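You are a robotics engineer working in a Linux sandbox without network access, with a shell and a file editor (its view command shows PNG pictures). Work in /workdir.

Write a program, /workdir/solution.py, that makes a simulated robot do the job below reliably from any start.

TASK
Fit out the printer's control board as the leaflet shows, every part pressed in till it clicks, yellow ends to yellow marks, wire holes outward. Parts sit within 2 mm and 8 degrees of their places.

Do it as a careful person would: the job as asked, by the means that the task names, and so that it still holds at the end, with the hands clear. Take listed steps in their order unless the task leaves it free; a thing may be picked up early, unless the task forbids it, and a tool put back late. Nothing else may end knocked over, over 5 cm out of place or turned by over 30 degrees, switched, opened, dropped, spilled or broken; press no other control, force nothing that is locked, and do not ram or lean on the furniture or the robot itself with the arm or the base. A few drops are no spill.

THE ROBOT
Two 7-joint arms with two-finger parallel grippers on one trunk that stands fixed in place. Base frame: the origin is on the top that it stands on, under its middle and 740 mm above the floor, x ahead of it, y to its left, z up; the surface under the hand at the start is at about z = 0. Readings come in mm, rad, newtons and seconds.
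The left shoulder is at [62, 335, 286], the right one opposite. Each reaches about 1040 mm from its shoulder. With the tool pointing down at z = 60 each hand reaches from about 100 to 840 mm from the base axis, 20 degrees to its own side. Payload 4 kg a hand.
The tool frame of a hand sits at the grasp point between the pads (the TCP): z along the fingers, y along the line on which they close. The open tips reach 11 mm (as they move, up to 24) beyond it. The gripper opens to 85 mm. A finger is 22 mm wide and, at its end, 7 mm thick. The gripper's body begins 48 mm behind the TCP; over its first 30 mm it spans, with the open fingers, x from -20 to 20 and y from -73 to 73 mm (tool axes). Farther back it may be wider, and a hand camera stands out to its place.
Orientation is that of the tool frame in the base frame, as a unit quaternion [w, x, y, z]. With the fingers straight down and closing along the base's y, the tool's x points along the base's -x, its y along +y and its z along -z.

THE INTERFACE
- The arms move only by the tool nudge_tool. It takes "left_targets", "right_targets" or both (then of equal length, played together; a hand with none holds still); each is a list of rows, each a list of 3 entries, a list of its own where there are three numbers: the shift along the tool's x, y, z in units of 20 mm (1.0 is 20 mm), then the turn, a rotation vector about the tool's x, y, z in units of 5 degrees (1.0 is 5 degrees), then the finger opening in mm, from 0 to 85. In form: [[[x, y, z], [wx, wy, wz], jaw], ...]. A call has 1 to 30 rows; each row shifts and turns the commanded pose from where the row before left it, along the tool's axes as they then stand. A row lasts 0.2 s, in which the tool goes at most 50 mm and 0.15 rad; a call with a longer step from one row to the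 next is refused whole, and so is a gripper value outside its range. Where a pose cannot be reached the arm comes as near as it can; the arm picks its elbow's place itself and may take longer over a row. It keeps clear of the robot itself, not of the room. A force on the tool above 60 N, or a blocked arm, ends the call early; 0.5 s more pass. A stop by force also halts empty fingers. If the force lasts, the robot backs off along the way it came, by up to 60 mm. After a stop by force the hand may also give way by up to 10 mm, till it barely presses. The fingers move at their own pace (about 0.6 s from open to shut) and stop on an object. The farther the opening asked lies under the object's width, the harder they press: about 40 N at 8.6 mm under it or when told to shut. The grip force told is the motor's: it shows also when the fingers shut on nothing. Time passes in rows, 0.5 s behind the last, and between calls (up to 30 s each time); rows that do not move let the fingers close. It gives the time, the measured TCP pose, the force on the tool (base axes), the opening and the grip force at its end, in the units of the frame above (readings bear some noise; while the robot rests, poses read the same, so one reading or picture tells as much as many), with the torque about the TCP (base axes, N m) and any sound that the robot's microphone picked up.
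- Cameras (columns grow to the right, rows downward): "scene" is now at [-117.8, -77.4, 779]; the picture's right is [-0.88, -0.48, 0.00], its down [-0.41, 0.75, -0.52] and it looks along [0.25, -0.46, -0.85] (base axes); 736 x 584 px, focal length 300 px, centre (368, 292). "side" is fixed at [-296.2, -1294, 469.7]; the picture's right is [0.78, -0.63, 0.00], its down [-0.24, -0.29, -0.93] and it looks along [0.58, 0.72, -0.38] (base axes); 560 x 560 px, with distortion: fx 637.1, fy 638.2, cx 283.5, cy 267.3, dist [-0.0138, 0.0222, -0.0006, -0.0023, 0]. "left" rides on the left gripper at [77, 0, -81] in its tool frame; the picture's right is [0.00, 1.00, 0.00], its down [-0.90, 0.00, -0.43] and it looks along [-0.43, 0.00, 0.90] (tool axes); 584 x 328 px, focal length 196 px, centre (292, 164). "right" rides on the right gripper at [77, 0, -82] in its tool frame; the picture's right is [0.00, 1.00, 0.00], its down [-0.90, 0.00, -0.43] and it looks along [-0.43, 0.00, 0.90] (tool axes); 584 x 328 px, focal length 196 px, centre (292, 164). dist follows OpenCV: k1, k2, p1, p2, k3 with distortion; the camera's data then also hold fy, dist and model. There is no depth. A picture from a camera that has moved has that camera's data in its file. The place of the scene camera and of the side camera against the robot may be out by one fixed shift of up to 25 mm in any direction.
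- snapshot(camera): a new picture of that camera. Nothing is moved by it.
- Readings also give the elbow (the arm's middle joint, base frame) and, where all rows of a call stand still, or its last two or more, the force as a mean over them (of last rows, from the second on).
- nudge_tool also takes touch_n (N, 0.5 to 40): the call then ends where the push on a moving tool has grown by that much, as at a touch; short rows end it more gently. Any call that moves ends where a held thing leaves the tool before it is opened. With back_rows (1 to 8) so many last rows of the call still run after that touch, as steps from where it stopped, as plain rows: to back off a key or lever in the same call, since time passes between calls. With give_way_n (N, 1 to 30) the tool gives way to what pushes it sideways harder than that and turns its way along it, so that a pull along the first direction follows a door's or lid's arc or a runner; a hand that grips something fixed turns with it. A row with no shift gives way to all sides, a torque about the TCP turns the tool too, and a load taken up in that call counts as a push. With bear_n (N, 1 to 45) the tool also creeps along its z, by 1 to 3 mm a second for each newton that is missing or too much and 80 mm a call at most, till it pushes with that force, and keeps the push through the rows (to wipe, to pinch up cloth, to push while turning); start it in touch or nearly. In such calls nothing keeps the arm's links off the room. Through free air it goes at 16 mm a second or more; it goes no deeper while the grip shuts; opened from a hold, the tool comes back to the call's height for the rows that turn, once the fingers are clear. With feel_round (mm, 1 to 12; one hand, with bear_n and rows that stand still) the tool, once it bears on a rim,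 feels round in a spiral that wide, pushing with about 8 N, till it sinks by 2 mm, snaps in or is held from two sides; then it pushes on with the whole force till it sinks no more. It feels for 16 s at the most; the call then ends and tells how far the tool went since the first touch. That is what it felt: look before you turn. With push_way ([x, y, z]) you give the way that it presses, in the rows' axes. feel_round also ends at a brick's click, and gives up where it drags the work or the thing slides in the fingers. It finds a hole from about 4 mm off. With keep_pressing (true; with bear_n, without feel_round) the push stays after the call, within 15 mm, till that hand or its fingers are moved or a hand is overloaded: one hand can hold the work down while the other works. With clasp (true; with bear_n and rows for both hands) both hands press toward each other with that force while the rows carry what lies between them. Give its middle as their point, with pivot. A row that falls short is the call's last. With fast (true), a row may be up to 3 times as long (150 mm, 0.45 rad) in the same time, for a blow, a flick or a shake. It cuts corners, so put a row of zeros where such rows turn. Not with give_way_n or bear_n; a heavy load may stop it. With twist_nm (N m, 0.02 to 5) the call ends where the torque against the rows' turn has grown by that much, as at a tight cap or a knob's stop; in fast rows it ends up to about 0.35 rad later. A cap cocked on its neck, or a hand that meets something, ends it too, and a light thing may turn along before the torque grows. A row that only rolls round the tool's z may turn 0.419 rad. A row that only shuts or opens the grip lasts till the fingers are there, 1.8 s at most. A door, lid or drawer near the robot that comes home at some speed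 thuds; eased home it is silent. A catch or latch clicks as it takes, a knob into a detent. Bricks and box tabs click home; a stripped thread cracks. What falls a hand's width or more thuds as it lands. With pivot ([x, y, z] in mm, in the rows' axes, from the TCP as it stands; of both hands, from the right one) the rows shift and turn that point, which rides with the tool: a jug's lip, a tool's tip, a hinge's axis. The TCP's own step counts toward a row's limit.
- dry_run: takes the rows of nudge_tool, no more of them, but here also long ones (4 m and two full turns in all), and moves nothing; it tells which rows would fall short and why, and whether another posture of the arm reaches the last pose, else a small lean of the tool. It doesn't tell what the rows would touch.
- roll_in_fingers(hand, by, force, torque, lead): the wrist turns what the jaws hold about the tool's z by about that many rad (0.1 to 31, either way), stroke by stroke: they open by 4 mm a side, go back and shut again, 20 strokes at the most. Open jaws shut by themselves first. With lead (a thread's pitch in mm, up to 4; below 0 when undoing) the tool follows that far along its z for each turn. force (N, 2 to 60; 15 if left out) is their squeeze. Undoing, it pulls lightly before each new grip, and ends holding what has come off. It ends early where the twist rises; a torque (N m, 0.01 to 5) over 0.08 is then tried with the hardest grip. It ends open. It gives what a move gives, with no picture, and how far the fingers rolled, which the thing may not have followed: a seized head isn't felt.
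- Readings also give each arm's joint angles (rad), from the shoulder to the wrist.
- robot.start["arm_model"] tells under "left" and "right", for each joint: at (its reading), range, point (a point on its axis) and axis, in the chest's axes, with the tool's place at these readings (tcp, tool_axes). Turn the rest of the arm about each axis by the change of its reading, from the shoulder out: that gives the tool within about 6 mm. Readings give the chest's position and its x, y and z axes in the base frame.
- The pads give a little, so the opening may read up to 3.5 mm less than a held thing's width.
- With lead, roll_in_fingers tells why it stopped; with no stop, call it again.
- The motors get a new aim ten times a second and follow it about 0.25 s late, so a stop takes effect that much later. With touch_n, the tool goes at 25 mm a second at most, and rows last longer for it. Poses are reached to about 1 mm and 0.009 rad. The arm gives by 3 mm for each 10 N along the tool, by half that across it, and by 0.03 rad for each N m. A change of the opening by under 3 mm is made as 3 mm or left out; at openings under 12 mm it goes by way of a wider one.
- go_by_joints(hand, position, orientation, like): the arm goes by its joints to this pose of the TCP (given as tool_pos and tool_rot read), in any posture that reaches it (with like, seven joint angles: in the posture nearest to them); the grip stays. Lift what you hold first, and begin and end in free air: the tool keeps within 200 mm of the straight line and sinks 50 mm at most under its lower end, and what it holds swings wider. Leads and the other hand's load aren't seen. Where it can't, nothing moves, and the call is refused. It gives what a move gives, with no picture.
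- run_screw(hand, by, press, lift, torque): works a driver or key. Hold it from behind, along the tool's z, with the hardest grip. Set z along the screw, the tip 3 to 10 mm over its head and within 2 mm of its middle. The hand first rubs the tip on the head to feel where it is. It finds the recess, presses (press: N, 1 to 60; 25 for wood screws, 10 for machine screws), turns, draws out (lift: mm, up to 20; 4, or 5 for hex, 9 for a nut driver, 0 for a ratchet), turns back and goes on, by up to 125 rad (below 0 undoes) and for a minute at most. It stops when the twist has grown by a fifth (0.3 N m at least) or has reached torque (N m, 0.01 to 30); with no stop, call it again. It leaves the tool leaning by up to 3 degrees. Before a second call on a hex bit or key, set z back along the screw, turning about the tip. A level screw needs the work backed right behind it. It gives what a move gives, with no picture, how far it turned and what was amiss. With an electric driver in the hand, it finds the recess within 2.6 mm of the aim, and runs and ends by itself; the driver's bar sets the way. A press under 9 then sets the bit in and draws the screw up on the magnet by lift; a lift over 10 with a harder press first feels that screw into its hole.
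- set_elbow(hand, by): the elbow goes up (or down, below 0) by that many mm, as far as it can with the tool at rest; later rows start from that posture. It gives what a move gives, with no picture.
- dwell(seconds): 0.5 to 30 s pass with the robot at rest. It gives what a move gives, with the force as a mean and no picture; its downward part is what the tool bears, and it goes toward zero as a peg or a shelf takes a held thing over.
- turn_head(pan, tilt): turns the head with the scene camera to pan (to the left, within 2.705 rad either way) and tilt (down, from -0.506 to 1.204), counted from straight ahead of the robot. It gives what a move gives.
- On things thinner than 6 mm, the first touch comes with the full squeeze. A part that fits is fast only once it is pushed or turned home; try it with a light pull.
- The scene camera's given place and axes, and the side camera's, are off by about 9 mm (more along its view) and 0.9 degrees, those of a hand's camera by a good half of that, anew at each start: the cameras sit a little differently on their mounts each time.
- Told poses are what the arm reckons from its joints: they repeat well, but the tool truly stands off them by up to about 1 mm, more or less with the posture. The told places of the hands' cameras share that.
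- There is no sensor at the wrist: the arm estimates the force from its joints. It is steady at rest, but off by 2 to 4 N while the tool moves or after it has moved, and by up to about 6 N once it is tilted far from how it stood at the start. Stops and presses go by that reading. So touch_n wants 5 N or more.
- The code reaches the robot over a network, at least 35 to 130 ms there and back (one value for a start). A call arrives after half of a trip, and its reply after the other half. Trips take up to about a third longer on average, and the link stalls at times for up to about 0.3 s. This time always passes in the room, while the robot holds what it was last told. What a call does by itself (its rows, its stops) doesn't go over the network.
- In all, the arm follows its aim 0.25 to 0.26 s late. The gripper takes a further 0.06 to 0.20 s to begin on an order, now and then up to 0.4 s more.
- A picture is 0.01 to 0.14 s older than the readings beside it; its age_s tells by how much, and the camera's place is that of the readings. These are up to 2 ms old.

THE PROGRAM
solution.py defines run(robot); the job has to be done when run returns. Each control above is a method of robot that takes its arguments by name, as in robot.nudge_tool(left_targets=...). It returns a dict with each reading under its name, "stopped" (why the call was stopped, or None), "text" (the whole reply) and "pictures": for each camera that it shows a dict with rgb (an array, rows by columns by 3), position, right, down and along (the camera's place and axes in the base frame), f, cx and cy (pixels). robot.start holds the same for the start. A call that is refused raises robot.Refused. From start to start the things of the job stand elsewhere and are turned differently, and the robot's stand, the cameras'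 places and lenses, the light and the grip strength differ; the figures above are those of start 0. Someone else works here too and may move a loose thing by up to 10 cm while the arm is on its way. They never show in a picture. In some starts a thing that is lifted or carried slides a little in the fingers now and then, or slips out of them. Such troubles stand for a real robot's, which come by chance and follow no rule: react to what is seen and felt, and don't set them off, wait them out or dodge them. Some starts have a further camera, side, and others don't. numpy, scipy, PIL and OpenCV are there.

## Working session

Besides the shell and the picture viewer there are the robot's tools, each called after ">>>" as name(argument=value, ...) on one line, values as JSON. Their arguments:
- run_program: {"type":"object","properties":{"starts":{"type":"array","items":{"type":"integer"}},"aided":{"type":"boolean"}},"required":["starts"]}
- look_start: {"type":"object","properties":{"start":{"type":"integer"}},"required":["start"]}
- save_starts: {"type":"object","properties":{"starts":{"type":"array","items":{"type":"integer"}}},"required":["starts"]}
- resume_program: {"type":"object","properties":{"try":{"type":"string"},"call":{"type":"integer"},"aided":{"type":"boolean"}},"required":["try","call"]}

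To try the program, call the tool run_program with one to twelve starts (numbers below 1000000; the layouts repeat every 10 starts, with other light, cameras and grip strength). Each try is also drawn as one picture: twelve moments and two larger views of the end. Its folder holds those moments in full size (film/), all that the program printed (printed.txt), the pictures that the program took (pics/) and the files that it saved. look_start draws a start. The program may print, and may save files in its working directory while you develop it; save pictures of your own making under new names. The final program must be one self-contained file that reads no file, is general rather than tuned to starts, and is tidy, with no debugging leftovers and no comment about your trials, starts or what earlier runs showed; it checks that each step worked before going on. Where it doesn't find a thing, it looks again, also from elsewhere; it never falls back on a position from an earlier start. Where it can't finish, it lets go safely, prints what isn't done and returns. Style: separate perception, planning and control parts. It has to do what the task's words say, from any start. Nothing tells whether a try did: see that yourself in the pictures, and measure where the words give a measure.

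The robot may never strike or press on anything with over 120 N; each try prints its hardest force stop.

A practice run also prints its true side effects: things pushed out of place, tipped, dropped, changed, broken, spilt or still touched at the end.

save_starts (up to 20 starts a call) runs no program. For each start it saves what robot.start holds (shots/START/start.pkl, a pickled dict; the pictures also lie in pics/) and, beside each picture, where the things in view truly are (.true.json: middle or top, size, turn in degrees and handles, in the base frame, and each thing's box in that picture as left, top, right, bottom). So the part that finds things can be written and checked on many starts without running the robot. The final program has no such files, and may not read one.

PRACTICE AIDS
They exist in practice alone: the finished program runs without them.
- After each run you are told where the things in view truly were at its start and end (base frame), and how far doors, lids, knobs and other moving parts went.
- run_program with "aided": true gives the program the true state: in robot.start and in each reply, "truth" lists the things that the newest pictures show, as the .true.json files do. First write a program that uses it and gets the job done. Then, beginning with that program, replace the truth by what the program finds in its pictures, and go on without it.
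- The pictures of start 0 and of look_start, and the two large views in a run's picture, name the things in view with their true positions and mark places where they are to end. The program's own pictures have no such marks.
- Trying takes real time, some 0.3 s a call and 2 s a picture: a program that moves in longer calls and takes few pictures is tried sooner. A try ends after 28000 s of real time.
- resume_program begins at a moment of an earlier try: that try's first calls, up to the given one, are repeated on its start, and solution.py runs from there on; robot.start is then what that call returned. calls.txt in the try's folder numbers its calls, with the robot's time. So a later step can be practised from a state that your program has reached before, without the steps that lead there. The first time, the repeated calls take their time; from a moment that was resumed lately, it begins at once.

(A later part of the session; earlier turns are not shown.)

```bash
cd /workdir; ls; ls src dev; wc -l src/*; cat dev/lg; cat dev/load.py
```

```text
__pycache__
build.sh
dev
kin0.py
listtruth.py
mont.py
pics
runs
shots
solution.py
src
start0
dev:
__pycache__
ba0.py
bm.py
board.pkl
board2.log
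board2.pkl
board_fit.py
board_fit2.py
bv.py
cal1.py
cal2.py
cal3.py
corr0r.npy
crops.py
dimfit.py
e1.py
ex.py
exp_insert.py
extra.py
fm.py
fm2.py
fv.py
he0.py
hook.py
hs.py
hv.py
ins.py
lg
load.py
parts0.py
parts1.py
parts2.py
pv.py
rc.py
rv.py
sheet.py
slides.py
store.py
sub.py
sur.pkl
sv.py
t1.py
t2.py
t3.py
t4.py
t5.py
t6.py
t_blob.py
t_br.py
t_cal.py
t_cal2.py
t_carry.py
t_comp.py
t_furn.py
t_grasp.py
t_hand.py
t_hand2.py
t_hold.py
t_hole.py
t_insp.py
t_jit.py
t_mask.py
t_mount.py
t_mount2.py
t_moves.py
t_off.py
t_plan.py
t_press.py
t_rec.py
t_route.py
t_shift.py
t_slide.py
t_stop.py
truth.pkl
truth.py
vi.py
vs.py
x0.npy
xlib.py

src:
a_base.py
b_shapes.py
b_things.py
c_fit.py
d_camera.py
e_scene.py
e_things.py
f_plan.py
g_grasp.py
g_moves.py
g_views.py
h_control.py
i_scout.py
j_work.py
    94 src/a_base.py
   115 src/b_shapes.py
   198 src/b_things.py
   243 src/c_fit.py
    93 src/d_camera.py
   226 src/e_scene.py
   360 src/e_things.py
   433 src/f_plan.py
   124 src/g_grasp.py
   413 src/g_moves.py
   101 src/g_views.py
   243 src/h_control.py
   325 src/i_scout.py
   350 src/j_work.py
  3318 total
#!/bin/bash
# lg 18.10 from to
r=${1%.*};s=${1#*.}
sed -n "$2,$3p" /workdir/runs/$(printf %03d $r)_start$s/log.txt | grep -v " swing<\|_views<_any\|open_to<\| park<" | sed -e 's/  */ /g' -e 's/\[ /[/g' -e 's/ \]/]/g' -e "s/{'touch_n': \([0-9]*\)}/t\1/" -e 's/stopped in row [0-9]* ([a-z]* hand)/STOP/' -e 's/: the force on the tool changed by.*}//' -e 's/<carry_out//' -e 's/np.float[0-9]*//g' | cut -c1-${W:-210}
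import os
os.environ["OMP_NUM_THREADS"]=os.environ["OPENBLAS_NUM_THREADS"]="1"
"""executes the src files in one namespace (development)"""
import glob,pickle,os,time
def _load(g,upto='z'):
    for f in sorted(glob.glob('/workdir/src/*.py')):
        if os.path.basename(f)[0]<=upto: exec(compile(open(f).read(),f,'exec'),g)
_load(globals())
np.set_printoptions(precision=2,suppress=True,linewidth=170)
_a=np.radians(25.5)
NOM=pose(np.array([[0,1,0],[-np.cos(_a),0,-np.sin(_a)],[-np.sin(_a),0,np.cos(_a)]]).T,(77,0,-81.5))
def shots(run,tags=None):
    D=[pickle.load(open(f,'rb')) for f in sorted(glob.glob(f'/workdir/runs/{run}*/shot*.pkl'))]
    return [d for d in D if tags is None or d['tag'] in tags.split(',')]
def told(d):
    u,_,v=np.linalg.svd(np.c_[d['right'],d['down'],d['along']]); return pose(u@v,d['position'])
def mkview(d,corr=np.eye(4),blur=.6,grey=None):
    rgb=d['rgb'].astype('f')
    if grey is None:
        hsv=cv2.cvtColor(d['rgb'],cv2.COLOR_RGB2HSV)[:190]; m=(hsv[...,1]<45)&(hsv[...,2]>60)&(hsv[...,2]<170)
        grey=np.median(rgb[:190][m],0)
    free=np.ones(rgb.shape[:2],'f');free[190:]=0
    T=told(d)
    return View(rgb/np.float32(grey),T@corr,d['f'],np.array([d['cx']-.5,d['cy']-.5]),blur,T@inverse(NOM),d['state'][d['hand']+'_finger_gap'],d['hand'],free)
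def show(cs,out,scale=4,cols=2,size=None):
    ims=[]
    for c in cs:
        im=np.hstack([c.image,c.drawn,1+c.left*c.trust[...,None]*1.5]);s=scale if size is None else size/c.image.shape[0]
        ims.append(cv2.resize((np.clip(im/2.2,0,1)**.8*255).astype('u1')[...,::-1],None,fx=s,fy=s,interpolation=cv2.INTER_CUBIC))
    tile(ims,out,cols)
def tile(ims,out,cols):
    h=max(i.shape[0] for i in ims);w=max(i.shape[1] for i in ims);rows=(len(ims)+cols-1)//cols
    M=np.zeros((rows*h,cols*w,3),np.uint8)
    for k,i in enumerate(ims): M[k//cols*h:k//cols*h+i.shape[0],k%cols*w:k%cols*w+i.shape[1]]=i
    cv2.imwrite('/workdir/pics/'+out,M)
exec(open('/workdir/dev/store.py').read())
DEG=np.r_[1,1,1,57.3,57.3,57.3]
def pic(v): return (np.clip(v.rgb/2.2,0,1)**.8*255).astype('u1')[...,::-1]
def rundir(r): 
    a=str(r).split('.');return glob.glob(f'/workdir/runs/{int(a[0]):03d}_start'+(a[1] if a[1:] else '*'))[0]
def dd(r,n): return undump(glob.glob(f"{rundir(r)}/d{int(n):03d}_*.pkl")[0])
```

```bash
cd /workdir; cat src/f_plan.py
```

```text
# ======================================================================================
# Planning: the arms, the room they move in, and ways through it
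# ======================================================================================

HANDS = ('left', 'right')
PAD_WIDTH, PAD_LENGTH, PAD_THICK = 22.0, 37.5, 7.0
CLUTTER_TOP = 62.0
HEAD_POST = np.array([(0, 0, 20, 58)] + [(x, 0, 88, 40) for x in (-90, -60, -30, 0, 25, 48)]
                     + [(0, 0, z, 27) for z in range(115, 800, 30)], float)


def finger_balls(gap):
    """The fingers with their links as balls (x, y, z, radius) in the tool frame."""
    y, z = gap / 2, tip_reach(gap)
    across = np.linspace(-11, 11, 7)
    balls = [(x, y + dy, z, 0) for x in across for dy in (0.8, PAD_THICK)]
    balls += [(x, y + dy, z - back, 0) for x in (-11, 11) for dy in (0.8, PAD_THICK) for back in (5, 10, 16, 23, 30, 37)]
    for side in (-1, 1):
        balls += [(5 * side, y + 7, z - 24, 6), (6 * side, y + 11, z - 34, 7), (12 * side, y + 7.5, z - 46, 8),
                  (9 * side, y + 25, z - 51, 8), (9 * side, 52 + y / 4, -62, 11), (9 * side, 50, -85, 14)]
    return np.vstack([balls, np.array(balls) * (1, -1, 1, 1)])


def hand_balls(gap):
    body = [(0, y, -69, 22) for y in (-24, 0, 24)] + [(0, 0, z, 43) for z in (-112, -145)]
    body += [(x, y, z, 13) for x, z in ((88, -84), (68, -95)) for y in (-11, 11)] + [(48, 0, -112, 16)]
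    body += [(x, y, z, 11) for x, z in ((-41, -88), (-51, -112)) for y in (-12, 12)]
    body += [(52, y, -166, 22) for y in (-26, 0, 26)] + [(0, 0, z, 45) for z in (-185, -225, -265, -309)]
    return np.vstack([finger_balls(gap), body])


def placed(balls, at):
    """Balls carried by one pose or by a stack of poses."""
    centres = balls[:, :3] @ np.swapaxes(at[..., :3, :3], -1, -2) + at[..., None, :3, 3]
    return np.concatenate([centres, np.broadcast_to(balls[:, 3:], centres.shape[:-1] + (1,))], -1)


class Solids:
    """Turned boxes, for asking how far balls keep clear of them."""

    def __init__(self, items=()):
        self.items = list(items)
        self.to_box = np.array([inverse(at) for at, _ in self.items], np.float32).reshape(-1, 4, 4)
        self.half = np.array([half for _, half in self.items], np.float32).reshape(-1, 3)

    def __add__(self, other):
        return Solids(self.items + other.items)

    @staticmethod
    def block(low, high, at=np.eye(4)):
        low, high = np.asarray(low, float), np.asarray(high, float)
        return Solids([(at @ shift((low + high) / 2), (high - low) / 2)])

    @staticmethod
    def of(shape, at):
        return Solids((at @ shift((low + high) / 2), (high - low) / 2)
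                      for low, high in zip(shape.low, shape.high) if min(high - low) > 0.8)

    def corners(self, margin=0.0):
        return np.array([apply(at, (2 * CORNER_BITS - 1) * (half + margin)) for at, half in self.items]).reshape(-1, 8, 3)

    def near(self, point, distance):
        if not self.items:
            return self
        return Solids(itertools.compress(self.items, self._distances(np.array([point]), slice(None))[0] < distance))

    def _distances(self, points, which):
        to_box = self.to_box[which]
        local = (points.astype(np.float32) @ to_box[:, :3, :3].reshape(-1, 3).T).reshape(len(points), -1, 3)
        out = np.abs(local + to_box[:, :3, 3]) - self.half[which]
        x, y, z = np.moveaxis(out, -1, 0)
        inside = np.minimum(np.maximum(np.maximum(x, y), z), 0)
        return np.sqrt(np.maximum(x, 0) ** 2 + np.maximum(y, 0) ** 2 + np.maximum(z, 0) ** 2) + inside

    def clearance(self, balls, enough=40.0):
        """For each ball the gap to the nearest box, up to `enough`."""
        flat = balls.reshape(-1, 4)
        out = np.full(len(flat), enough)
        if self.items and len(flat):
            middle = (flat[:, :3].min(0) + flat[:, :3].max(0)) / 2
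            span = (np.linalg.norm(flat[:, :3] - middle, axis=1) + flat[:, 3]).max()
            near = self._distances(middle[None], slice(None))[0] < span + enough
            for i in range(0, len(flat) if near.any() else 0, 4000):
                part = flat[i:i + 4000]
                out[i:i + 4000] = np.minimum(self._distances(part[:, :3], near).min(1) - part[:, 3], enough)
        return out.reshape(balls.shape[:-1])


def ball_gaps(a, b):
    """Least gap between the sets of balls a[..., n, 4] and b[..., m, 4]."""
    d = a[..., :, None, :3] - b[..., None, :, :3]
    return (np.sqrt((d * d).sum(-1)) - a[..., :, None, 3] - b[..., None, :, 3]).min((-1, -2))


class Chain:
    """Kinematics of one arm, from the robot's own model of it."""

    SWIVELS = np.radians([-70, -50, -32, -15, 0, 15, 32, 50, 70])

    def __init__(self, model, chest):
        points = np.vstack([model['point'], model['tcp']]).astype(float)
        axes, tool = np.array(model['axis'], float), np.array(model['tool_axes']).T
        for i, angle in enumerate(model['at']):
            rot = Rotation.from_rotvec(-unit(axes[i]) * angle).as_matrix()
            points[i + 1:] = (points[i + 1:] - points[i]) @ rot.T + points[i]
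            axes[i + 1:], tool = axes[i + 1:] @ rot.T, rot @ tool
        self.points, self.axes, self.tool = points + chest, np.round(axes), np.round(tool)
        self.limits = np.array(model['range'])
        self.shoulder = np.r_[self.points[0, :2], self.points[1, 2]]
        self.upper, self.fore, self.wrist = np.diff(self.points[1::2, 2])
        self.column = np.array([(*self.shoulder[:2], z, 47) for z in range(0, 150, 21)]
                               + [(*self.shoulder[:2], z, 58) for z in (185, 235, 286)], float)
        self._cross = [np.cross(np.eye(3), axis) for axis in self.axes]

    def forward(self, q):
        """Joint points, joint axes and tool poses for a stack of postures."""
        q = np.atleast_2d(q)
        rot, points, axes = np.tile(np.eye(3), (len(q), 1, 1)), [np.tile(self.points[0], (len(q), 1))], []
        for i, k in enumerate(self._cross):
            axes.append(rot @ self.axes[i])
            rot = rot @ (np.eye(3) + np.sin(q[:, i, None, None]) * k + (1 - np.cos(q[:, i, None, None])) * (k @ k))
            points.append(points[-1] + rot @ (self.points[i + 1] - self.points[i]))
        tools = np.tile(np.eye(4), (len(q), 1, 1))
        tools[:, :3, :3], tools[:, :3, 3] = rot @ self.tool, points[-1]
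        return np.stack(points, 1), np.stack(axes, 1), tools

    def refine(self, q, goal, rounds=3):
        """Nearby postures that reach the goal, and which of them do."""
        q = np.atleast_2d(q)
        for i in range(rounds + 1):
            points, axes, tools = self.forward(q)
            spin = goal[..., :3, :3] @ np.swapaxes(tools[:, :3, :3], 1, 2)
            miss = np.c_[(goal[..., :3, 3] - points[:, 7]) / 300, Rotation.from_matrix(spin).as_rotvec()]
            if i < rounds:
                j = np.concatenate([np.cross(axes, points[:, 7:] - points[:, :7]) / 300, axes], 2)
                q = q + (j @ np.linalg.solve(np.swapaxes(j, 1, 2) @ j + 1e-4 * np.eye(6), miss[..., None]))[..., 0]
        return q, np.abs(miss).max(1) < 0.004

    def give(self, q):
        """The matrix that takes a force on the tool to how far the springy joints let it move."""
        points, axes, _ = self.forward(q)
        levers = np.cross(axes[0, :6], points[0, 7] - points[0, :6])
        return 0.45e-6 * levers.T @ levers + 0.05 * np.eye(3)

    def slack(self, q):
        """Distance of each posture from the nearest joint limit, or from a stretched elbow."""
        return np.minimum(np.minimum(q - self.limits[:, 0], self.limits[:, 1] - q).min(-1), q[..., 3] - 0.2)

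    def wrist_slack(self, tools):
        """How far the wrist stays inside its range of distances from the shoulder."""
        d = np.linalg.norm(tools[..., :3, 3] - self.wrist * tools[..., :3, 2] - self.shoulder, axis=-1)
        return np.minimum(d - 264, self.upper + self.fore - 12 - d)

    def in_range(self, points):
        return np.abs(np.linalg.norm(points[:, :2] - self.shoulder[:2], axis=1) - 410) < 290

    def postures(self, goal):
        """Elbow-up postures for a tool pose."""
        if self.wrist_slack(goal) < 0:
            return np.zeros((0, 7))
        line = goal[:3, 3] - self.wrist * goal[:3, 2] - self.shoulder
        d, n = np.linalg.norm(line), unit(line)
        up = unit(EZ - n[2] * n)
        along = (self.upper ** 2 - self.fore ** 2 + d * d) / (2 * d)
        elbow = along * n + np.sqrt(self.upper ** 2 - along ** 2) * (
            np.cos(self.SWIVELS)[:, None] * up + np.sin(self.SWIVELS)[:, None] * np.cross(n, up))
        upper, fore = elbow / self.upper, (line - elbow) / self.fore
        hinge = np.cross(upper, fore)
        hinge /= np.linalg.norm(hinge, axis=1, keepdims=True)
        shoulder, forearm = (np.stack([np.cross(hinge, z), hinge, z], 2) for z in (upper, fore))
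        wrist = np.swapaxes(forearm, 1, 2) @ goal[:3, :3] @ self.tool.T

        def zyz(m, s):
            return np.c_[np.arctan2(s * m[:, 1, 2], s * m[:, 0, 2]), s * np.arccos(np.clip(m[:, 2, 2], -1, 1)),
                         np.arctan2(s * m[:, 2, 1], -s * m[:, 2, 0])]
        bend = np.arccos((upper * fore).sum(1))
        q = np.vstack([np.c_[zyz(shoulder, a), bend, zyz(wrist, b)] for a in (1, -1) for b in (1, -1)])
        q = q * self.axes.sum(1)
        q = q[(self.slack(q) > 0) & (np.abs(q[:, 2]) < 2.0)]
        if len(q):
            q, reached = self.refine(q, goal)
            q = q[reached & (self.slack(q) > 0.05)]
        return q

    def split(self, start, goal):
        """Postures on the straight way in joint space, between which the tool strays little."""
        q = np.linspace(start, goal, 9)
        at = self.forward(q)[0][:, 7]
        stray = np.linalg.norm(at - np.linspace(at[0], at[-1], 9), axis=1).max()
        if stray < 110 and at[:, 2].min() > at[[0, -1], 2].min() - 25 and np.abs(goal - start).max() < 2.6:
            return [goal]
        via = max(q[[4, 3, 5]], key=lambda posture: min(self.bend(posture), 0.2))
        return self.split(start, via) + self.split(via, goal)

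    @staticmethod
    def bend(q):
        """How far shoulder and wrist are from straight, where a pose no longer tells the posture."""
        return np.minimum(np.abs(q[..., 1]), np.abs(q[..., 5]))

    def link_balls(self, points):
        """Upper arm and forearm as balls, for a stack of joint points."""
        balls = [np.c_[points[:, a] + s * (points[:, b] - points[:, a]), np.full(len(points), r)]
                 for a, b, s, r in [(1, 3, s, 54) for s in (.25, .42, .6, .8)] + [(1, 3, 1, 66)]
                 + [(3, 5, s, 50) for s in (.2, .4, .6, .8)] + [(3, 5, 1, 58)]]
        return np.stack(balls, 1)


class Motion:
    """Ways for one arm past the furniture, the things on the bench, the robot's body and the other arm."""

    random = np.random.default_rng(0)
    BEHIND = Solids.block((-900, -5, 0), (-40, 5, 1500)) + Solids.block((-900, -1500, 0), (-420, 1500, 1500))
    HIGHEST_TOOL = 720

    def __init__(self, chain, furniture, clutter, other_arm, gap, load=None):
        self.chain, self.furniture, self.clutter, self.other = chain, furniture + self.BEHIND, clutter, other_arm
        hand = hand_balls(gap)
        tips = np.array([(x, s * (gap / 2 + 3.5), tip_reach(gap) - back, 8)
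                         for x in (-6, 6) for s in (-1, 1) for back in (4, 16, 30)])
        self.hand = np.vstack([hand[hand[:, 3] > 7], tips] + ([] if load is None else [load]))

    def arm_room(self, q):
        """Least gap of the upper arm and forearm to anything."""
        points, _, tools = self.chain.forward(q)
        links = self.chain.link_balls(points)
        hand = placed(self.hand[self.hand[:, 2] > -250], tools)
        return np.min([self.furniture.clearance(links).min(1), (links[..., 2] - links[..., 3]).min(1) - 50,
                       ball_gaps(links, self.other), ball_gaps(links[:, 6:], self.chain.column),
                       ball_gaps(hand, links[:, :3])], axis=0)

    def hand_room(self, tools, low=False):
        """Least gap of the hand; unless it works `low`, it has to stay above all that lies on the bench."""
        hand = placed(self.hand, np.asarray(tools))
        height = (hand[..., 2] - hand[..., 3]).min(1)
        below = np.minimum(height, self.clutter.clearance(hand).min(1)) if low else height - CLUTTER_TOP
        return np.min([self.furniture.clearance(hand).min(1), ball_gaps(hand, self.other),
                       ball_gaps(hand, self.chain.column), below], axis=0)

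    def room(self, q):
        tools = self.chain.forward(q)[2]
        return np.min([self.arm_room(q), self.hand_room(tools), self.HIGHEST_TOOL - tools[:, 2, 3]], axis=0)

    def awkward(self, q, margin=0):
        """How awkward each posture is; infinite if it leaves the arm less room than the margin."""
        room = self.arm_room(q) if len(q) else np.zeros(0)
        return (np.where(room > margin, 1 - room / 40, np.inf) + 10 * np.maximum(0, 0.3 - self.chain.slack(q))
                + 3 * np.maximum(0, 0.3 - self.chain.bend(q)) + 3 * np.maximum(0, np.abs(q[:, 4]) - 1.7))

    def awkwardness(self, goal, margin=10):
        """Of the best posture for a pose; infinite if there is none."""
        return self.awkward(self.chain.postures(goal), margin).min(initial=np.inf)

    def ranked(self, goal, q_now):
        """Postures for a pose, the best first."""
        q = self.chain.postures(goal)
        if not len(q):
            return q
        cost = self.awkward(q, 10) + np.abs(q - q_now) @ (0.25, 0.25, 0.25, 0.25, 0.25, 0.25, 0.06) - self.chain.forward(q)[0][:, 3, 2] / 80
        return q[np.argsort(cost)[:np.isfinite(cost).sum()]]

    def follow(self, q, tools):
        """The posture at the end of a list of tool poses, or None where the arm can't keep up."""
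        out, least = [q], min(0.03, self.chain.slack(q) - 0.03)
        for tool in tools:
            q, reached = self.chain.refine(q, tool)
            if not reached[0] or self.chain.slack(q)[0] < least or np.abs(q[0] - out[-1]).max() > 0.6:
                return None
            out.append(q[0])
        return out[-1] if self.arm_room(np.array(out[1:])).min() > 3 else None

    def line_free(self, a, b, margin=10):
        """Whether the hand can go straight from a to b, never much nearer to things than at its ends."""
        tools = np.array([a] + straight(a, b, 8))
        room = self.hand_room(tools, low=True)
        away = 2.5 * np.arange(len(tools))
        need = np.minimum(margin, np.minimum(room[0] - 1.5 + away, room[-1] - 1.5 + away[::-1]))
        return bool((room >= need).all())

    def way_out(self, tool, q):
        """A pose above the clutter that the hand reaches in a straight line, with its posture."""
        if self.hand_room([tool])[0] > 18:
            return tool, q
        ways = [EZ, unit(EZ - tool[:3, 2]), -tool[:3, 2]]
        ways += [unit(EZ + slope * turn(EZ, a)[:3, 0]) for slope in (0.5, 1.5) for a in range(0, 360, 45)]
        lengths = np.arange(10, 190, 10)
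        for need in (22, 12):
            for way in ways:
                ends = np.array([shift(way * length) @ tool for length in lengths])
                free = ends[self.hand_room(ends) > need]
                if len(free) and self.line_free(tool, free[0]):
                    end = self.follow(q, straight(tool, free[0]))
                    if end is not None:
                        return free[0], end
        return None

    def plan(self, tool, q, goal):
        """Legs from here to the goal: ('line', pose) or ('swing', postures). None if there is no way."""
        mm, degrees = apart(tool, goal)
        if mm < 280 and degrees < 50 and self.line_free(tool, goal):
            end = self.follow(q, straight(tool, goal))
            if end is not None and (self.chain.slack(end) > 0.15 or mm + degrees < 40):
                return [('line', goal)]
        leave = self.way_out(tool, q)
        for posture in self.ranked(goal, q)[:6] if leave else ():
            arrive = self.way_out(goal, posture)
            route = arrive and self.route(leave[1], arrive[1])
            if route:
                return [('line', leave[0])] * (leave[0] is not tool) + [('swing', route), ('line', goal)]
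        return None

    def _open(self, a, b, needs):
        """Whether the straight way between two postures is free; less room is asked near its given ends."""
        q = np.linspace(a, b, int(np.abs(b - a).max() / 0.06) + 2)
        need = np.min([room + 60 * np.abs(q - end).max(1) for end, room in needs] + [np.full(len(q), 25)], axis=0)
        return bool((self.room(q[::4]) >= need[::4]).all() and (self.room(q) >= need).all())

    def _detours(self, start, goal):
        """Postures to try on the way: first with the hand farther out and higher, then ever wider at random."""
        for out, share in itertools.product((1, 2, 3, 4), (0.5, 0.05, 0.95)):
            q = start + share * (goal - start)
            yield q - np.array([0, 0.1, 0, 0.15, 0, 0, 0]) * out
            yield q - np.array([0.2 * np.sign(q[0]), 0.05, 0.25 * q[2], 0.15, 0, 0, 0]) * out
        for spread in np.linspace(0.15, 1.3, 150):
            yield start + self.random.uniform(0, 1) * (goal - start) + self.random.normal(0, spread, 7)

    def route(self, start, goal):
        """Postures from start to goal with free straight ways between them, or None."""
        needs = [(q, min(room, 25) - 8) for q, room in zip((start, goal), self.room(np.array([start, goal])))]
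        if self._open(start, goal, needs):
            return [goal]
        trees = [[[start]], [[goal]]]
        for q in self._detours(start, goal):
            q = np.clip(q, self.chain.limits[:, 0] + 0.1, self.chain.limits[:, 1] - 0.1)
            if self.chain.slack(q) < 0.05 or self.chain.bend(q) < 0.12 or self.room(q)[0] < 28:
                continue
            links = []
            for tree in trees:
                nearest = sorted(tree, key=lambda branch: np.abs(branch[-1] - q).sum())[:2]
                parent = next((branch for branch in nearest if self._open(branch[-1], q, needs)), None)
                if parent:
                    tree.append(parent + [q])
                    links.append(parent)
            if len(links) == 2:
                return self._shortened(links[0] + [q] + links[1][::-1], needs)[1:]
        return None

    def _shortened(self, route, needs):
        for i in range(len(route) - 2, 0, -1):
            if self._open(route[i - 1], route[i + 1], needs):
                del route[i]
        return route


class Carriage:
    """Ways for a hand that holds a part: low and over the open bench, where the part is not lost if it slips."""

    ROOM, FLOOR, OPEN = 20.0, 18.0, 110.0

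    def __init__(self, motion, board):
        self.motion, self.chain, self.plate = motion, motion.chain, Solids.of(PLATE, board)
        self.posts = np.vstack([self.chain.column[:1], motion.other[motion.other[:, 2] < 30]])

    def _room(self, tools):
        hand = placed(self.motion.hand, tools)
        return np.minimum(self.motion.hand_room(tools, low=True), (hand[..., 2] - hand[..., 3]).min(1) - self.FLOOR)

    def _needs(self, tools):
        """The room asked for along a way; less near its ends, which are given."""
        way, (first, last) = way_along(tools[:, :3, 3]), self._room(tools[[0, -1]]) - 2
        return np.minimum(self.ROOM, np.minimum(first + 0.3 * way, last + 0.3 * (way[-1] - way)))

    def _course(self, q):
        """The tool's place and the joints' angles on one scale."""
        return np.c_[self.chain.forward(q)[2][:, :3, 3], 110 * q]

    def _terms(self, q, needs):
        """For each posture, what should change evenly along the way and what should be small."""
        tools = self.chain.forward(q)[2]
        under = np.c_[tools[:, :2, 3], np.full(len(q), 10), np.zeros(len(q))]
        edges = np.minimum(self.motion.furniture.clearance(under, self.OPEN), under[:, 0] - XS[0] - 20)
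        lacks = np.c_[0.6 * (self.OPEN - edges), 0.5 * (60 - ball_gaps(under[:, None], self.posts)), 0.4 * (25 - self.plate.clearance(under)),
                      5 * (needs - self._room(tools)), 3 * (30 - self.motion.arm_room(q)), 250 * (0.3 - self.chain.slack(q))]
        return self._course(q), np.c_[0.4 * tools[:, 2, 3], np.maximum(lacks, 0)]

    def _relaxed(self, q):
        """The postures between the first and the last one, moved to where the terms are least."""
        count, damping = len(q), 300.0
        needs = self._needs(self.chain.forward(q)[2])
        steps = np.kron(np.diff(np.eye(count), axis=0), np.eye(10))

        def misfit(even, small):
            return np.r_[steps @ even.ravel(), small.ravel()]
        left = misfit(*self._terms(q, needs))
        for _ in range(10):
            probes = (q[:, None] + 0.004 * np.r_[np.zeros((1, 7)), np.eye(7)]).reshape(-1, 7)
            even, small = (block_diag(*np.swapaxes(t[:, 1:] - t[:, :1], 1, 2) / 0.004)[:, 7:-7]
                           for t in (terms.reshape(count, 8, -1) for terms in self._terms(probes, np.repeat(needs, 8))))
            slope = np.vstack([steps @ even, small])
            for _ in range(6):
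                step = np.linalg.solve(slope.T @ slope + damping * np.eye(slope.shape[1]), -slope.T @ left)
                tried = q + np.pad(step, 7).reshape(-1, 7)
                new = misfit(*self._terms(tried, needs))
                if new @ new < left @ left:
                    q, left, damping = tried, new, damping / 2
                    break
                damping *= 5
            else:
                break
        return q

    def _spread(self, postures):
        """Postures evenly along the way through the given ones."""
        q = np.vstack([np.linspace(a, b, 20) for a, b in zip(postures, postures[1:])])
        way = way_along(self._course(q))
        shares = np.linspace(0, way[-1], int(np.clip(way[-1] / 35, 6, 30)))
        return np.array([np.interp(shares, way, joint) for joint in q.T]).T

    def ways(self, tool, q, goal):
        """Lists of tool poses that lead to the goal, the shortest first."""
        motion, routes = self.motion, []
        leave = motion.way_out(tool, q)
        for posture in motion.ranked(goal, q)[:12] if leave else ():
            if len(routes) < 3 and all(np.abs(posture - other[-1]).max() > 1.3 for other in routes):
                arrive = motion.way_out(goal, posture)
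                route = arrive and motion.route(leave[1], arrive[1])
                routes += [self._spread([q, leave[1], *route, posture])] if route else []
        for route in sorted(routes, key=lambda route: way_along(self._course(route))[-1] + 150 * motion.awkward(route[-1:])[0]):
            tools = [*self.chain.forward(self._relaxed(self._spread(self._relaxed(route)))[1:-1])[2], goal]
            fine = np.array([tool] + through([tool, *tools], 8))
            if (self._room(fine) > self._needs(fine) - 8).all():
                yield tools
```

```bash
cd /workdir; cat src/h_control.py; ls runs/021_start24 | head -5; wc -l runs/021_start2*/log.txt; grep -n "MOVE\|NOWAY\|!!!\|LOST" runs/021_start24/log.txt | cut -c1-200 | tail -40
```

```text
# ======================================================================================
# Control: moving an arm
# ======================================================================================

class Trouble(Exception):
    """A step did not go as planned."""


class NoWay(Trouble):
    """An arm did not get to a pose."""


class NotFound(Trouble):
    """A part was looked for in vain."""


class Slipped(Trouble):
    """A held part left the fingers, or toppled between them."""


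MISHAPS = (Trouble, ValueError, cv2.error)


class Arm:
    """One arm: its readings, its camera and its plain moves.

    Rows count from the commanded pose, round which the measured one scatters; `aim` is the estimate of it.
    """

    def __init__(self, robot, readings, sounds, hand):
        self.robot, self.readings, self.sounds, self.hand = robot, readings, sounds, hand
        self.chain = Chain(robot.start['arm_model'][hand], np.array(readings['chest position']))
        self.aim, self.jaw = self.tool, min(85.0, self.gap)
        self.load = self.held_gap = None
        self.camera = HandCamera(hand)

    def _reading(self, name):
        return np.array(self.readings[f'{self.hand}_{name}'], float)

    @property
    def tool(self):
        w, x, y, z = self._reading('tool_rot')
        return pose(Rotation.from_quat([x, y, z, w]).as_matrix(), self._reading('tool_pos'))

    @property
    def joints(self):
        return self._reading('joint angles')

    @property
    def gap(self):
        return float(self._reading('finger_gap'))

    @property
    def force(self):
        return self._reading('wrist_force')

    def balls(self):
        """The whole arm as balls."""
        hand = hand_balls(self.gap)
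        links = self.chain.link_balls(self.chain.forward(self.joints)[0])[0]
        return np.vstack([self.chain.column, links, placed(hand[hand[:, 3] > 7], self.tool)])

    def _call(self, control, **arguments):
        try:
            reply = getattr(self.robot, control)(**arguments)
        except self.robot.Refused as refusal:
            raise NoWay(f'{control} was refused: {refusal}') from None
        self.readings.update(reply)
        self.aim = self.tool
        self.sounds.append(str(reply.get('heard') or ''))
        if self.load is not None and self.gap < min(self.held_gap - 1.8, self.jaw + 2.5):
            load, self.load = self.load, None
            self.grip(0)
            self.load = load if self.gap > 3 else None
            raise Slipped(f'the {self.hand} hand lost ' + ('its part' if self.load is None else 'its hold'))
        return reply

    def _targets(self, steps):
        """Steps are poses, each relative to the one before."""
        return {f'{self.hand}_targets': [[(v[:3] / 20).tolist(), (np.degrees(v[3:]) / 5).tolist(), float(self.jaw)]
                                         for v in map(untwist, steps)]}

    def can_follow(self, tools):
        try:
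            return 'short' not in self.robot.dry_run(**self._targets([inverse(a) @ b for a, b in zip([self.aim, *tools], tools)]))['text']
        except self.robot.Refused:
            return False

    def run_rows(self, steps, **options):
        aim = functools.reduce(np.matmul, steps, self.aim)
        reply = self._call('nudge_tool', **self._targets(steps), **options)
        if not reply['stopped'] and 'bear_n' not in options and max(apart(aim, self.tool)) < 1.6:
            self.aim = blend(aim, self.tool, 0.4)
        return reply

    def follow(self, tools, **options):
        """Goes through the poses, one row each."""
        for i in range(0, len(tools), 30):
            part = [self.aim, *tools[i:i + 30]]
            reply = self.run_rows([inverse(a) @ b for a, b in zip(part, part[1:])], **options)
            if reply['stopped']:
                break
        return reply

    def line(self, goal, step=45.0, **options):
        return self.follow(straight(self.tool, goal, step), **options)

    def feel_along(self, tools, force):
        """Goes through the poses up to a touch, which counts once it is felt twice. Gives the way that is left."""
        stopped = self.follow(tools, touch_n=force)['stopped']
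        if stopped and apart(self.tool, tools[-1])[0] > 1.5:
            nearest = np.argmin([apart(self.tool, tool)[0] for tool in tools])
            self.line(blend(self.tool, tools[0], min(1, 2 / (apart(self.tool, tools[0])[0] + 0.1))))
            self.follow(tools[nearest:], touch_n=force)
        return apart(self.tool, tools[-1])[0]

    def swing(self, postures):
        """Goes through the postures by the joints, in steps short enough to be taken straight."""
        for goal in postures:
            for q in self.chain.split(self.joints, goal):
                reply = self._go_by_joints(q)
                if reply['stopped'] or np.abs(self.joints - q).max() > 0.45 or apart(self.tool, self.chain.forward(q)[2][0])[0] > 25:
                    raise Trouble(f'the {self.hand} arm did not get to its posture: {reply["stopped"]}')

    def _go_by_joints(self, q):
        """Where the robot refuses this, the tool is led along the same way row by row."""
        tools = self.chain.forward(np.linspace(self.joints, q, 9)[1:])[2]
        x, y, z, w = Rotation.from_matrix(tools[-1, :3, :3]).as_quat().tolist()
        try:
            return self._call('go_by_joints', hand=self.hand, position=tools[-1, :3, 3].tolist(),
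                              orientation=[w, x, y, z], like=q.tolist())
        except NoWay:
            return self.follow(through([self.tool, *tools]))

    def open_to(self, gap):
        self.jaw, self.load = float(np.clip(gap, 0, 85)), None
        for _ in range(2):
            if abs(self.gap - self.jaw) > 1.5:
                self.run_rows([np.eye(4)] * 2)

    def grip(self, width):
        self.jaw = max(0.0, width - 10.0)
        self.run_rows([np.eye(4)] * 3)
        self.held_gap = self.gap

    def press(self, force, travel, **options):
        """Pushes down over about so many mm; the push is slanted against the way that the arm gives."""
        way = -unit(travel * EZ + self.chain.give(self.joints) @ EZ * max(force - self.force[2], 0))
        return self.run_rows([np.eye(4)] * 4, bear_n=force, push_way=(way @ self.tool[:3, :3]).tolist(), **options)

    def ease(self, free):
        """Takes back the push that a press has left. `free` is the force that is read in free air."""
        for _ in range(3):
            if np.linalg.norm(self.force - free) > 6:
                self.line(shift(0.85 * self.chain.give(self.joints) @ (self.force - free)) @ self.tool, 10)

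    def draw_back(self, goal):
        """Goes slowly to a pose out of touch, also where the commanded pose lay off the measured one."""
        for _ in range(3):
            if apart(self.tool, goal)[0] > 3:
                self.line(goal, 8)

    def let_go(self):
        """Lowers what the hand holds till it touches down, and leaves it there."""
        self.line(shift(0, 0, 12 - self.tool[2, 3]) @ self.tool, 6, touch_n=9)
        self.open_to(self.gap + 2 * PICK_OPENING)
        self.draw_back(hover_over(self.tool))

    def look(self, robot_balls):
        picture = self.robot.snapshot(camera=self.hand)['pictures'][self.hand]
        return self.camera.view(picture, self.tool, self.gap, robot_balls)


def other_hand(hand):
    return HANDS[hand == HANDS[0]]


class Crew:
    """Both arms. One works while the other waits out on its own side."""

    def __init__(self, robot, bench):
        readings = dict(robot.start)
        self.bench, self.sounds = bench, []
        self.arms = {hand: Arm(robot, readings, self.sounds, hand) for hand in HANDS}
        self.parked = set()

    def motion(self, hand, foreseen=False):
        """The planner for one arm; if `foreseen`, with the other arm taken to be out of the way."""
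        arm, other = self.arms[hand], self.arms[other_hand(hand)]
        balls = other.chain.column if foreseen and other.hand not in self.parked else other.balls()
        return Motion(arm.chain, self.bench.furniture, self.bench.clutter(), np.vstack([balls, HEAD_POST]), arm.gap, arm.load)

    def look(self, hand):
        return self.arms[hand].look(np.vstack([self.arms[hand].chain.column, self.arms[other_hand(hand)].balls(), HEAD_POST]))

    def go(self, hand, goal):
        self.park(other_hand(hand))
        self.parked.discard(hand)
        if self.arms[hand].load is None or not self._carry(hand, goal):
            self._travel(hand, goal)

    def park(self, hand):
        if hand in self.parked:
            return
        arm = self.arms[hand]
        side = np.sign(arm.chain.shoulder[1])
        poses = [shift(170, side * 740, 380) @ tool_pointing(azimuth, 0) for azimuth in range(0, 360, 90)]
        motion = self.motion(hand)
        for goal in sorted(poses, key=lambda at: apart(at, arm.tool)[1] / 90 + motion.awkwardness(at))[:3]:
            with contextlib.suppress(NoWay):
                self._travel(hand, goal)
                break
        self.parked.add(hand)

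    def _carry(self, hand, goal):
        """Takes a held part to the goal by a low way, if there is one from whose end the arm can go on down."""
        arm = self.arms[hand]
        for tools in Carriage(self.motion(hand), self.bench.board).ways(arm.tool, arm.joints, goal):
            if arm.can_follow(tools + [shift(0, 0, -30) @ goal]):
                return not arm.follow(through([arm.tool, *tools]))['stopped'] and max(apart(arm.tool, goal)) < 3
        return False

    def _travel(self, hand, goal):
        arm, trouble = self.arms[hand], None
        for _ in range(3):
            legs = self.motion(hand).plan(arm.tool, arm.joints, goal)
            if legs is None:
                break
            try:
                for how, way in legs:
                    if how == 'swing':
                        arm.swing(way)
                    elif max(apart(arm.tool, way)) > 0.5 and arm.line(way)['stopped']:
                        raise Trouble(f'the {hand} arm was stopped: {arm.readings["stopped"]}')
            except Slipped:
                raise
            except Trouble as stop:
                trouble = stop
            if max(apart(arm.tool, goal)) < 3:
                return
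        raise NoWay(f'the {hand} hand found no way to {goal[:3, 3].round()}' + (f' ({trouble})' if trouble else ''))
calls.txt
d001_cal.pkl
d002_cal.pkl
d003_sur.pkl
d004_rec.pkl
  1138 runs/021_start24/log.txt
  8475 runs/021_start29/log.txt
  9613 total
1080: MOVE d174_plan FANS fan bridge [ 359.7 -428.1   15.7] right h2 tilt 26>64 cost 9.2 [4.  2.2] [  44. -596.] 2.1s pad [ 7.   0.  31.7]
1082:  NOWAY d175_way 0.4s
1083:!!! FANS: the right hand found no way to [ 396. -353.   80.]
1084: MOVE d176_plan FANS fan bridge [ 359.7 -428.1   15.7] right h2 tilt 26>64 cost 10.7 [4.  2.2] [  44. -596.] 1.5s pad [ 7.   0.  31.7]
1085:  NOWAY d177_way 0.4s
1086:!!! FANS: the right hand found no way to [ 396. -353.   80.]
1088:  NOWAY d178_way 0.3s
1089:  NOWAY d179_way 0.3s
1090:  NOWAY d180_way 0.3s
1091:  NOWAY d181_way 0.3s
1092:  NOWAY d182_way 0.3s
1093:  NOWAY d183_way 0.3s
1094:  NOWAY d184_way 0.3s
1095:  NOWAY d185_way 0.3s
1096:  NOWAY d186_way 0.3s
1097:  NOWAY d187_way 0.4s
1098:  NOWAY d188_way 0.3s
1099:  NOWAY d189_way 0.3s
1100:  NOWAY d190_way 0.3s
1101:  NOWAY d191_way 0.3s
1102:  NOWAY d192_way 0.3s
1103:  NOWAY d193_way 0.3s
1104:  NOWAY d194_way 0.3s
1118: MOVE d195_plan FANS fan bridge [ 359.7 -428.1   15.7] right h1 tilt 2>2 cost 11.9 [4. 4.] [ 298.2 -531.1] 1.7s pad [-1.4  0.  12.5]
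1123:  NOWAY d196_way 0.4s
1124:!!! FANS: the right hand found no way to [ 333. -506.   64.]
1125: MOVE d197_plan FANS fan bridge [ 359.7 -428.1   15.7] right h2 tilt 6>6 cost 12.0 [4. 4.] [372.9 114.2] 2.2s pad [ 2.6  0.  12.9]
1126:  NOWAY d198_way 0.4s
1127:!!! FANS: the right hand found no way to [ 377. -348.   65.]
1128: MOVE d199_plan FANS fan bridge [ 359.7 -428.1   15.7] right h2 tilt 26>64 cost 12.2 [4.  2.2] [  44. -596.] 1.9s pad [ 7.   0.  31.7]
1129:  NOWAY d200_way 0.4s
1130:!!! FANS: the right hand found no way to [ 396. -353.   80.]
1131: MOVE d201_plan FANS fan bridge [ 359.7 -428.1   15.7] right h2 tilt 18>18 cost 12.2 [4. 4.] [372.9 138.2] 1.1s pad [-6.2  0.  12.9]
1132:  NOWAY d202_way 0.4s
1133:!!! FANS: the right hand found no way to [ 383. -349.   64.]
1134:  NOWAY d203_way 0.4s
1135:  NOWAY d204_way 0.4s
1136:  NOWAY d205_way 0.4s
1137:!!! Not fitted: FAN (narrow terminal block), HOT END (narrow terminal block), BED (wide terminal block), POWER (wide terminal block), FANS (fan bridge)
1138:!!! real 29 troubles 1241s cpu 440s sim 1668s views 150 calls 767 mem 420
```

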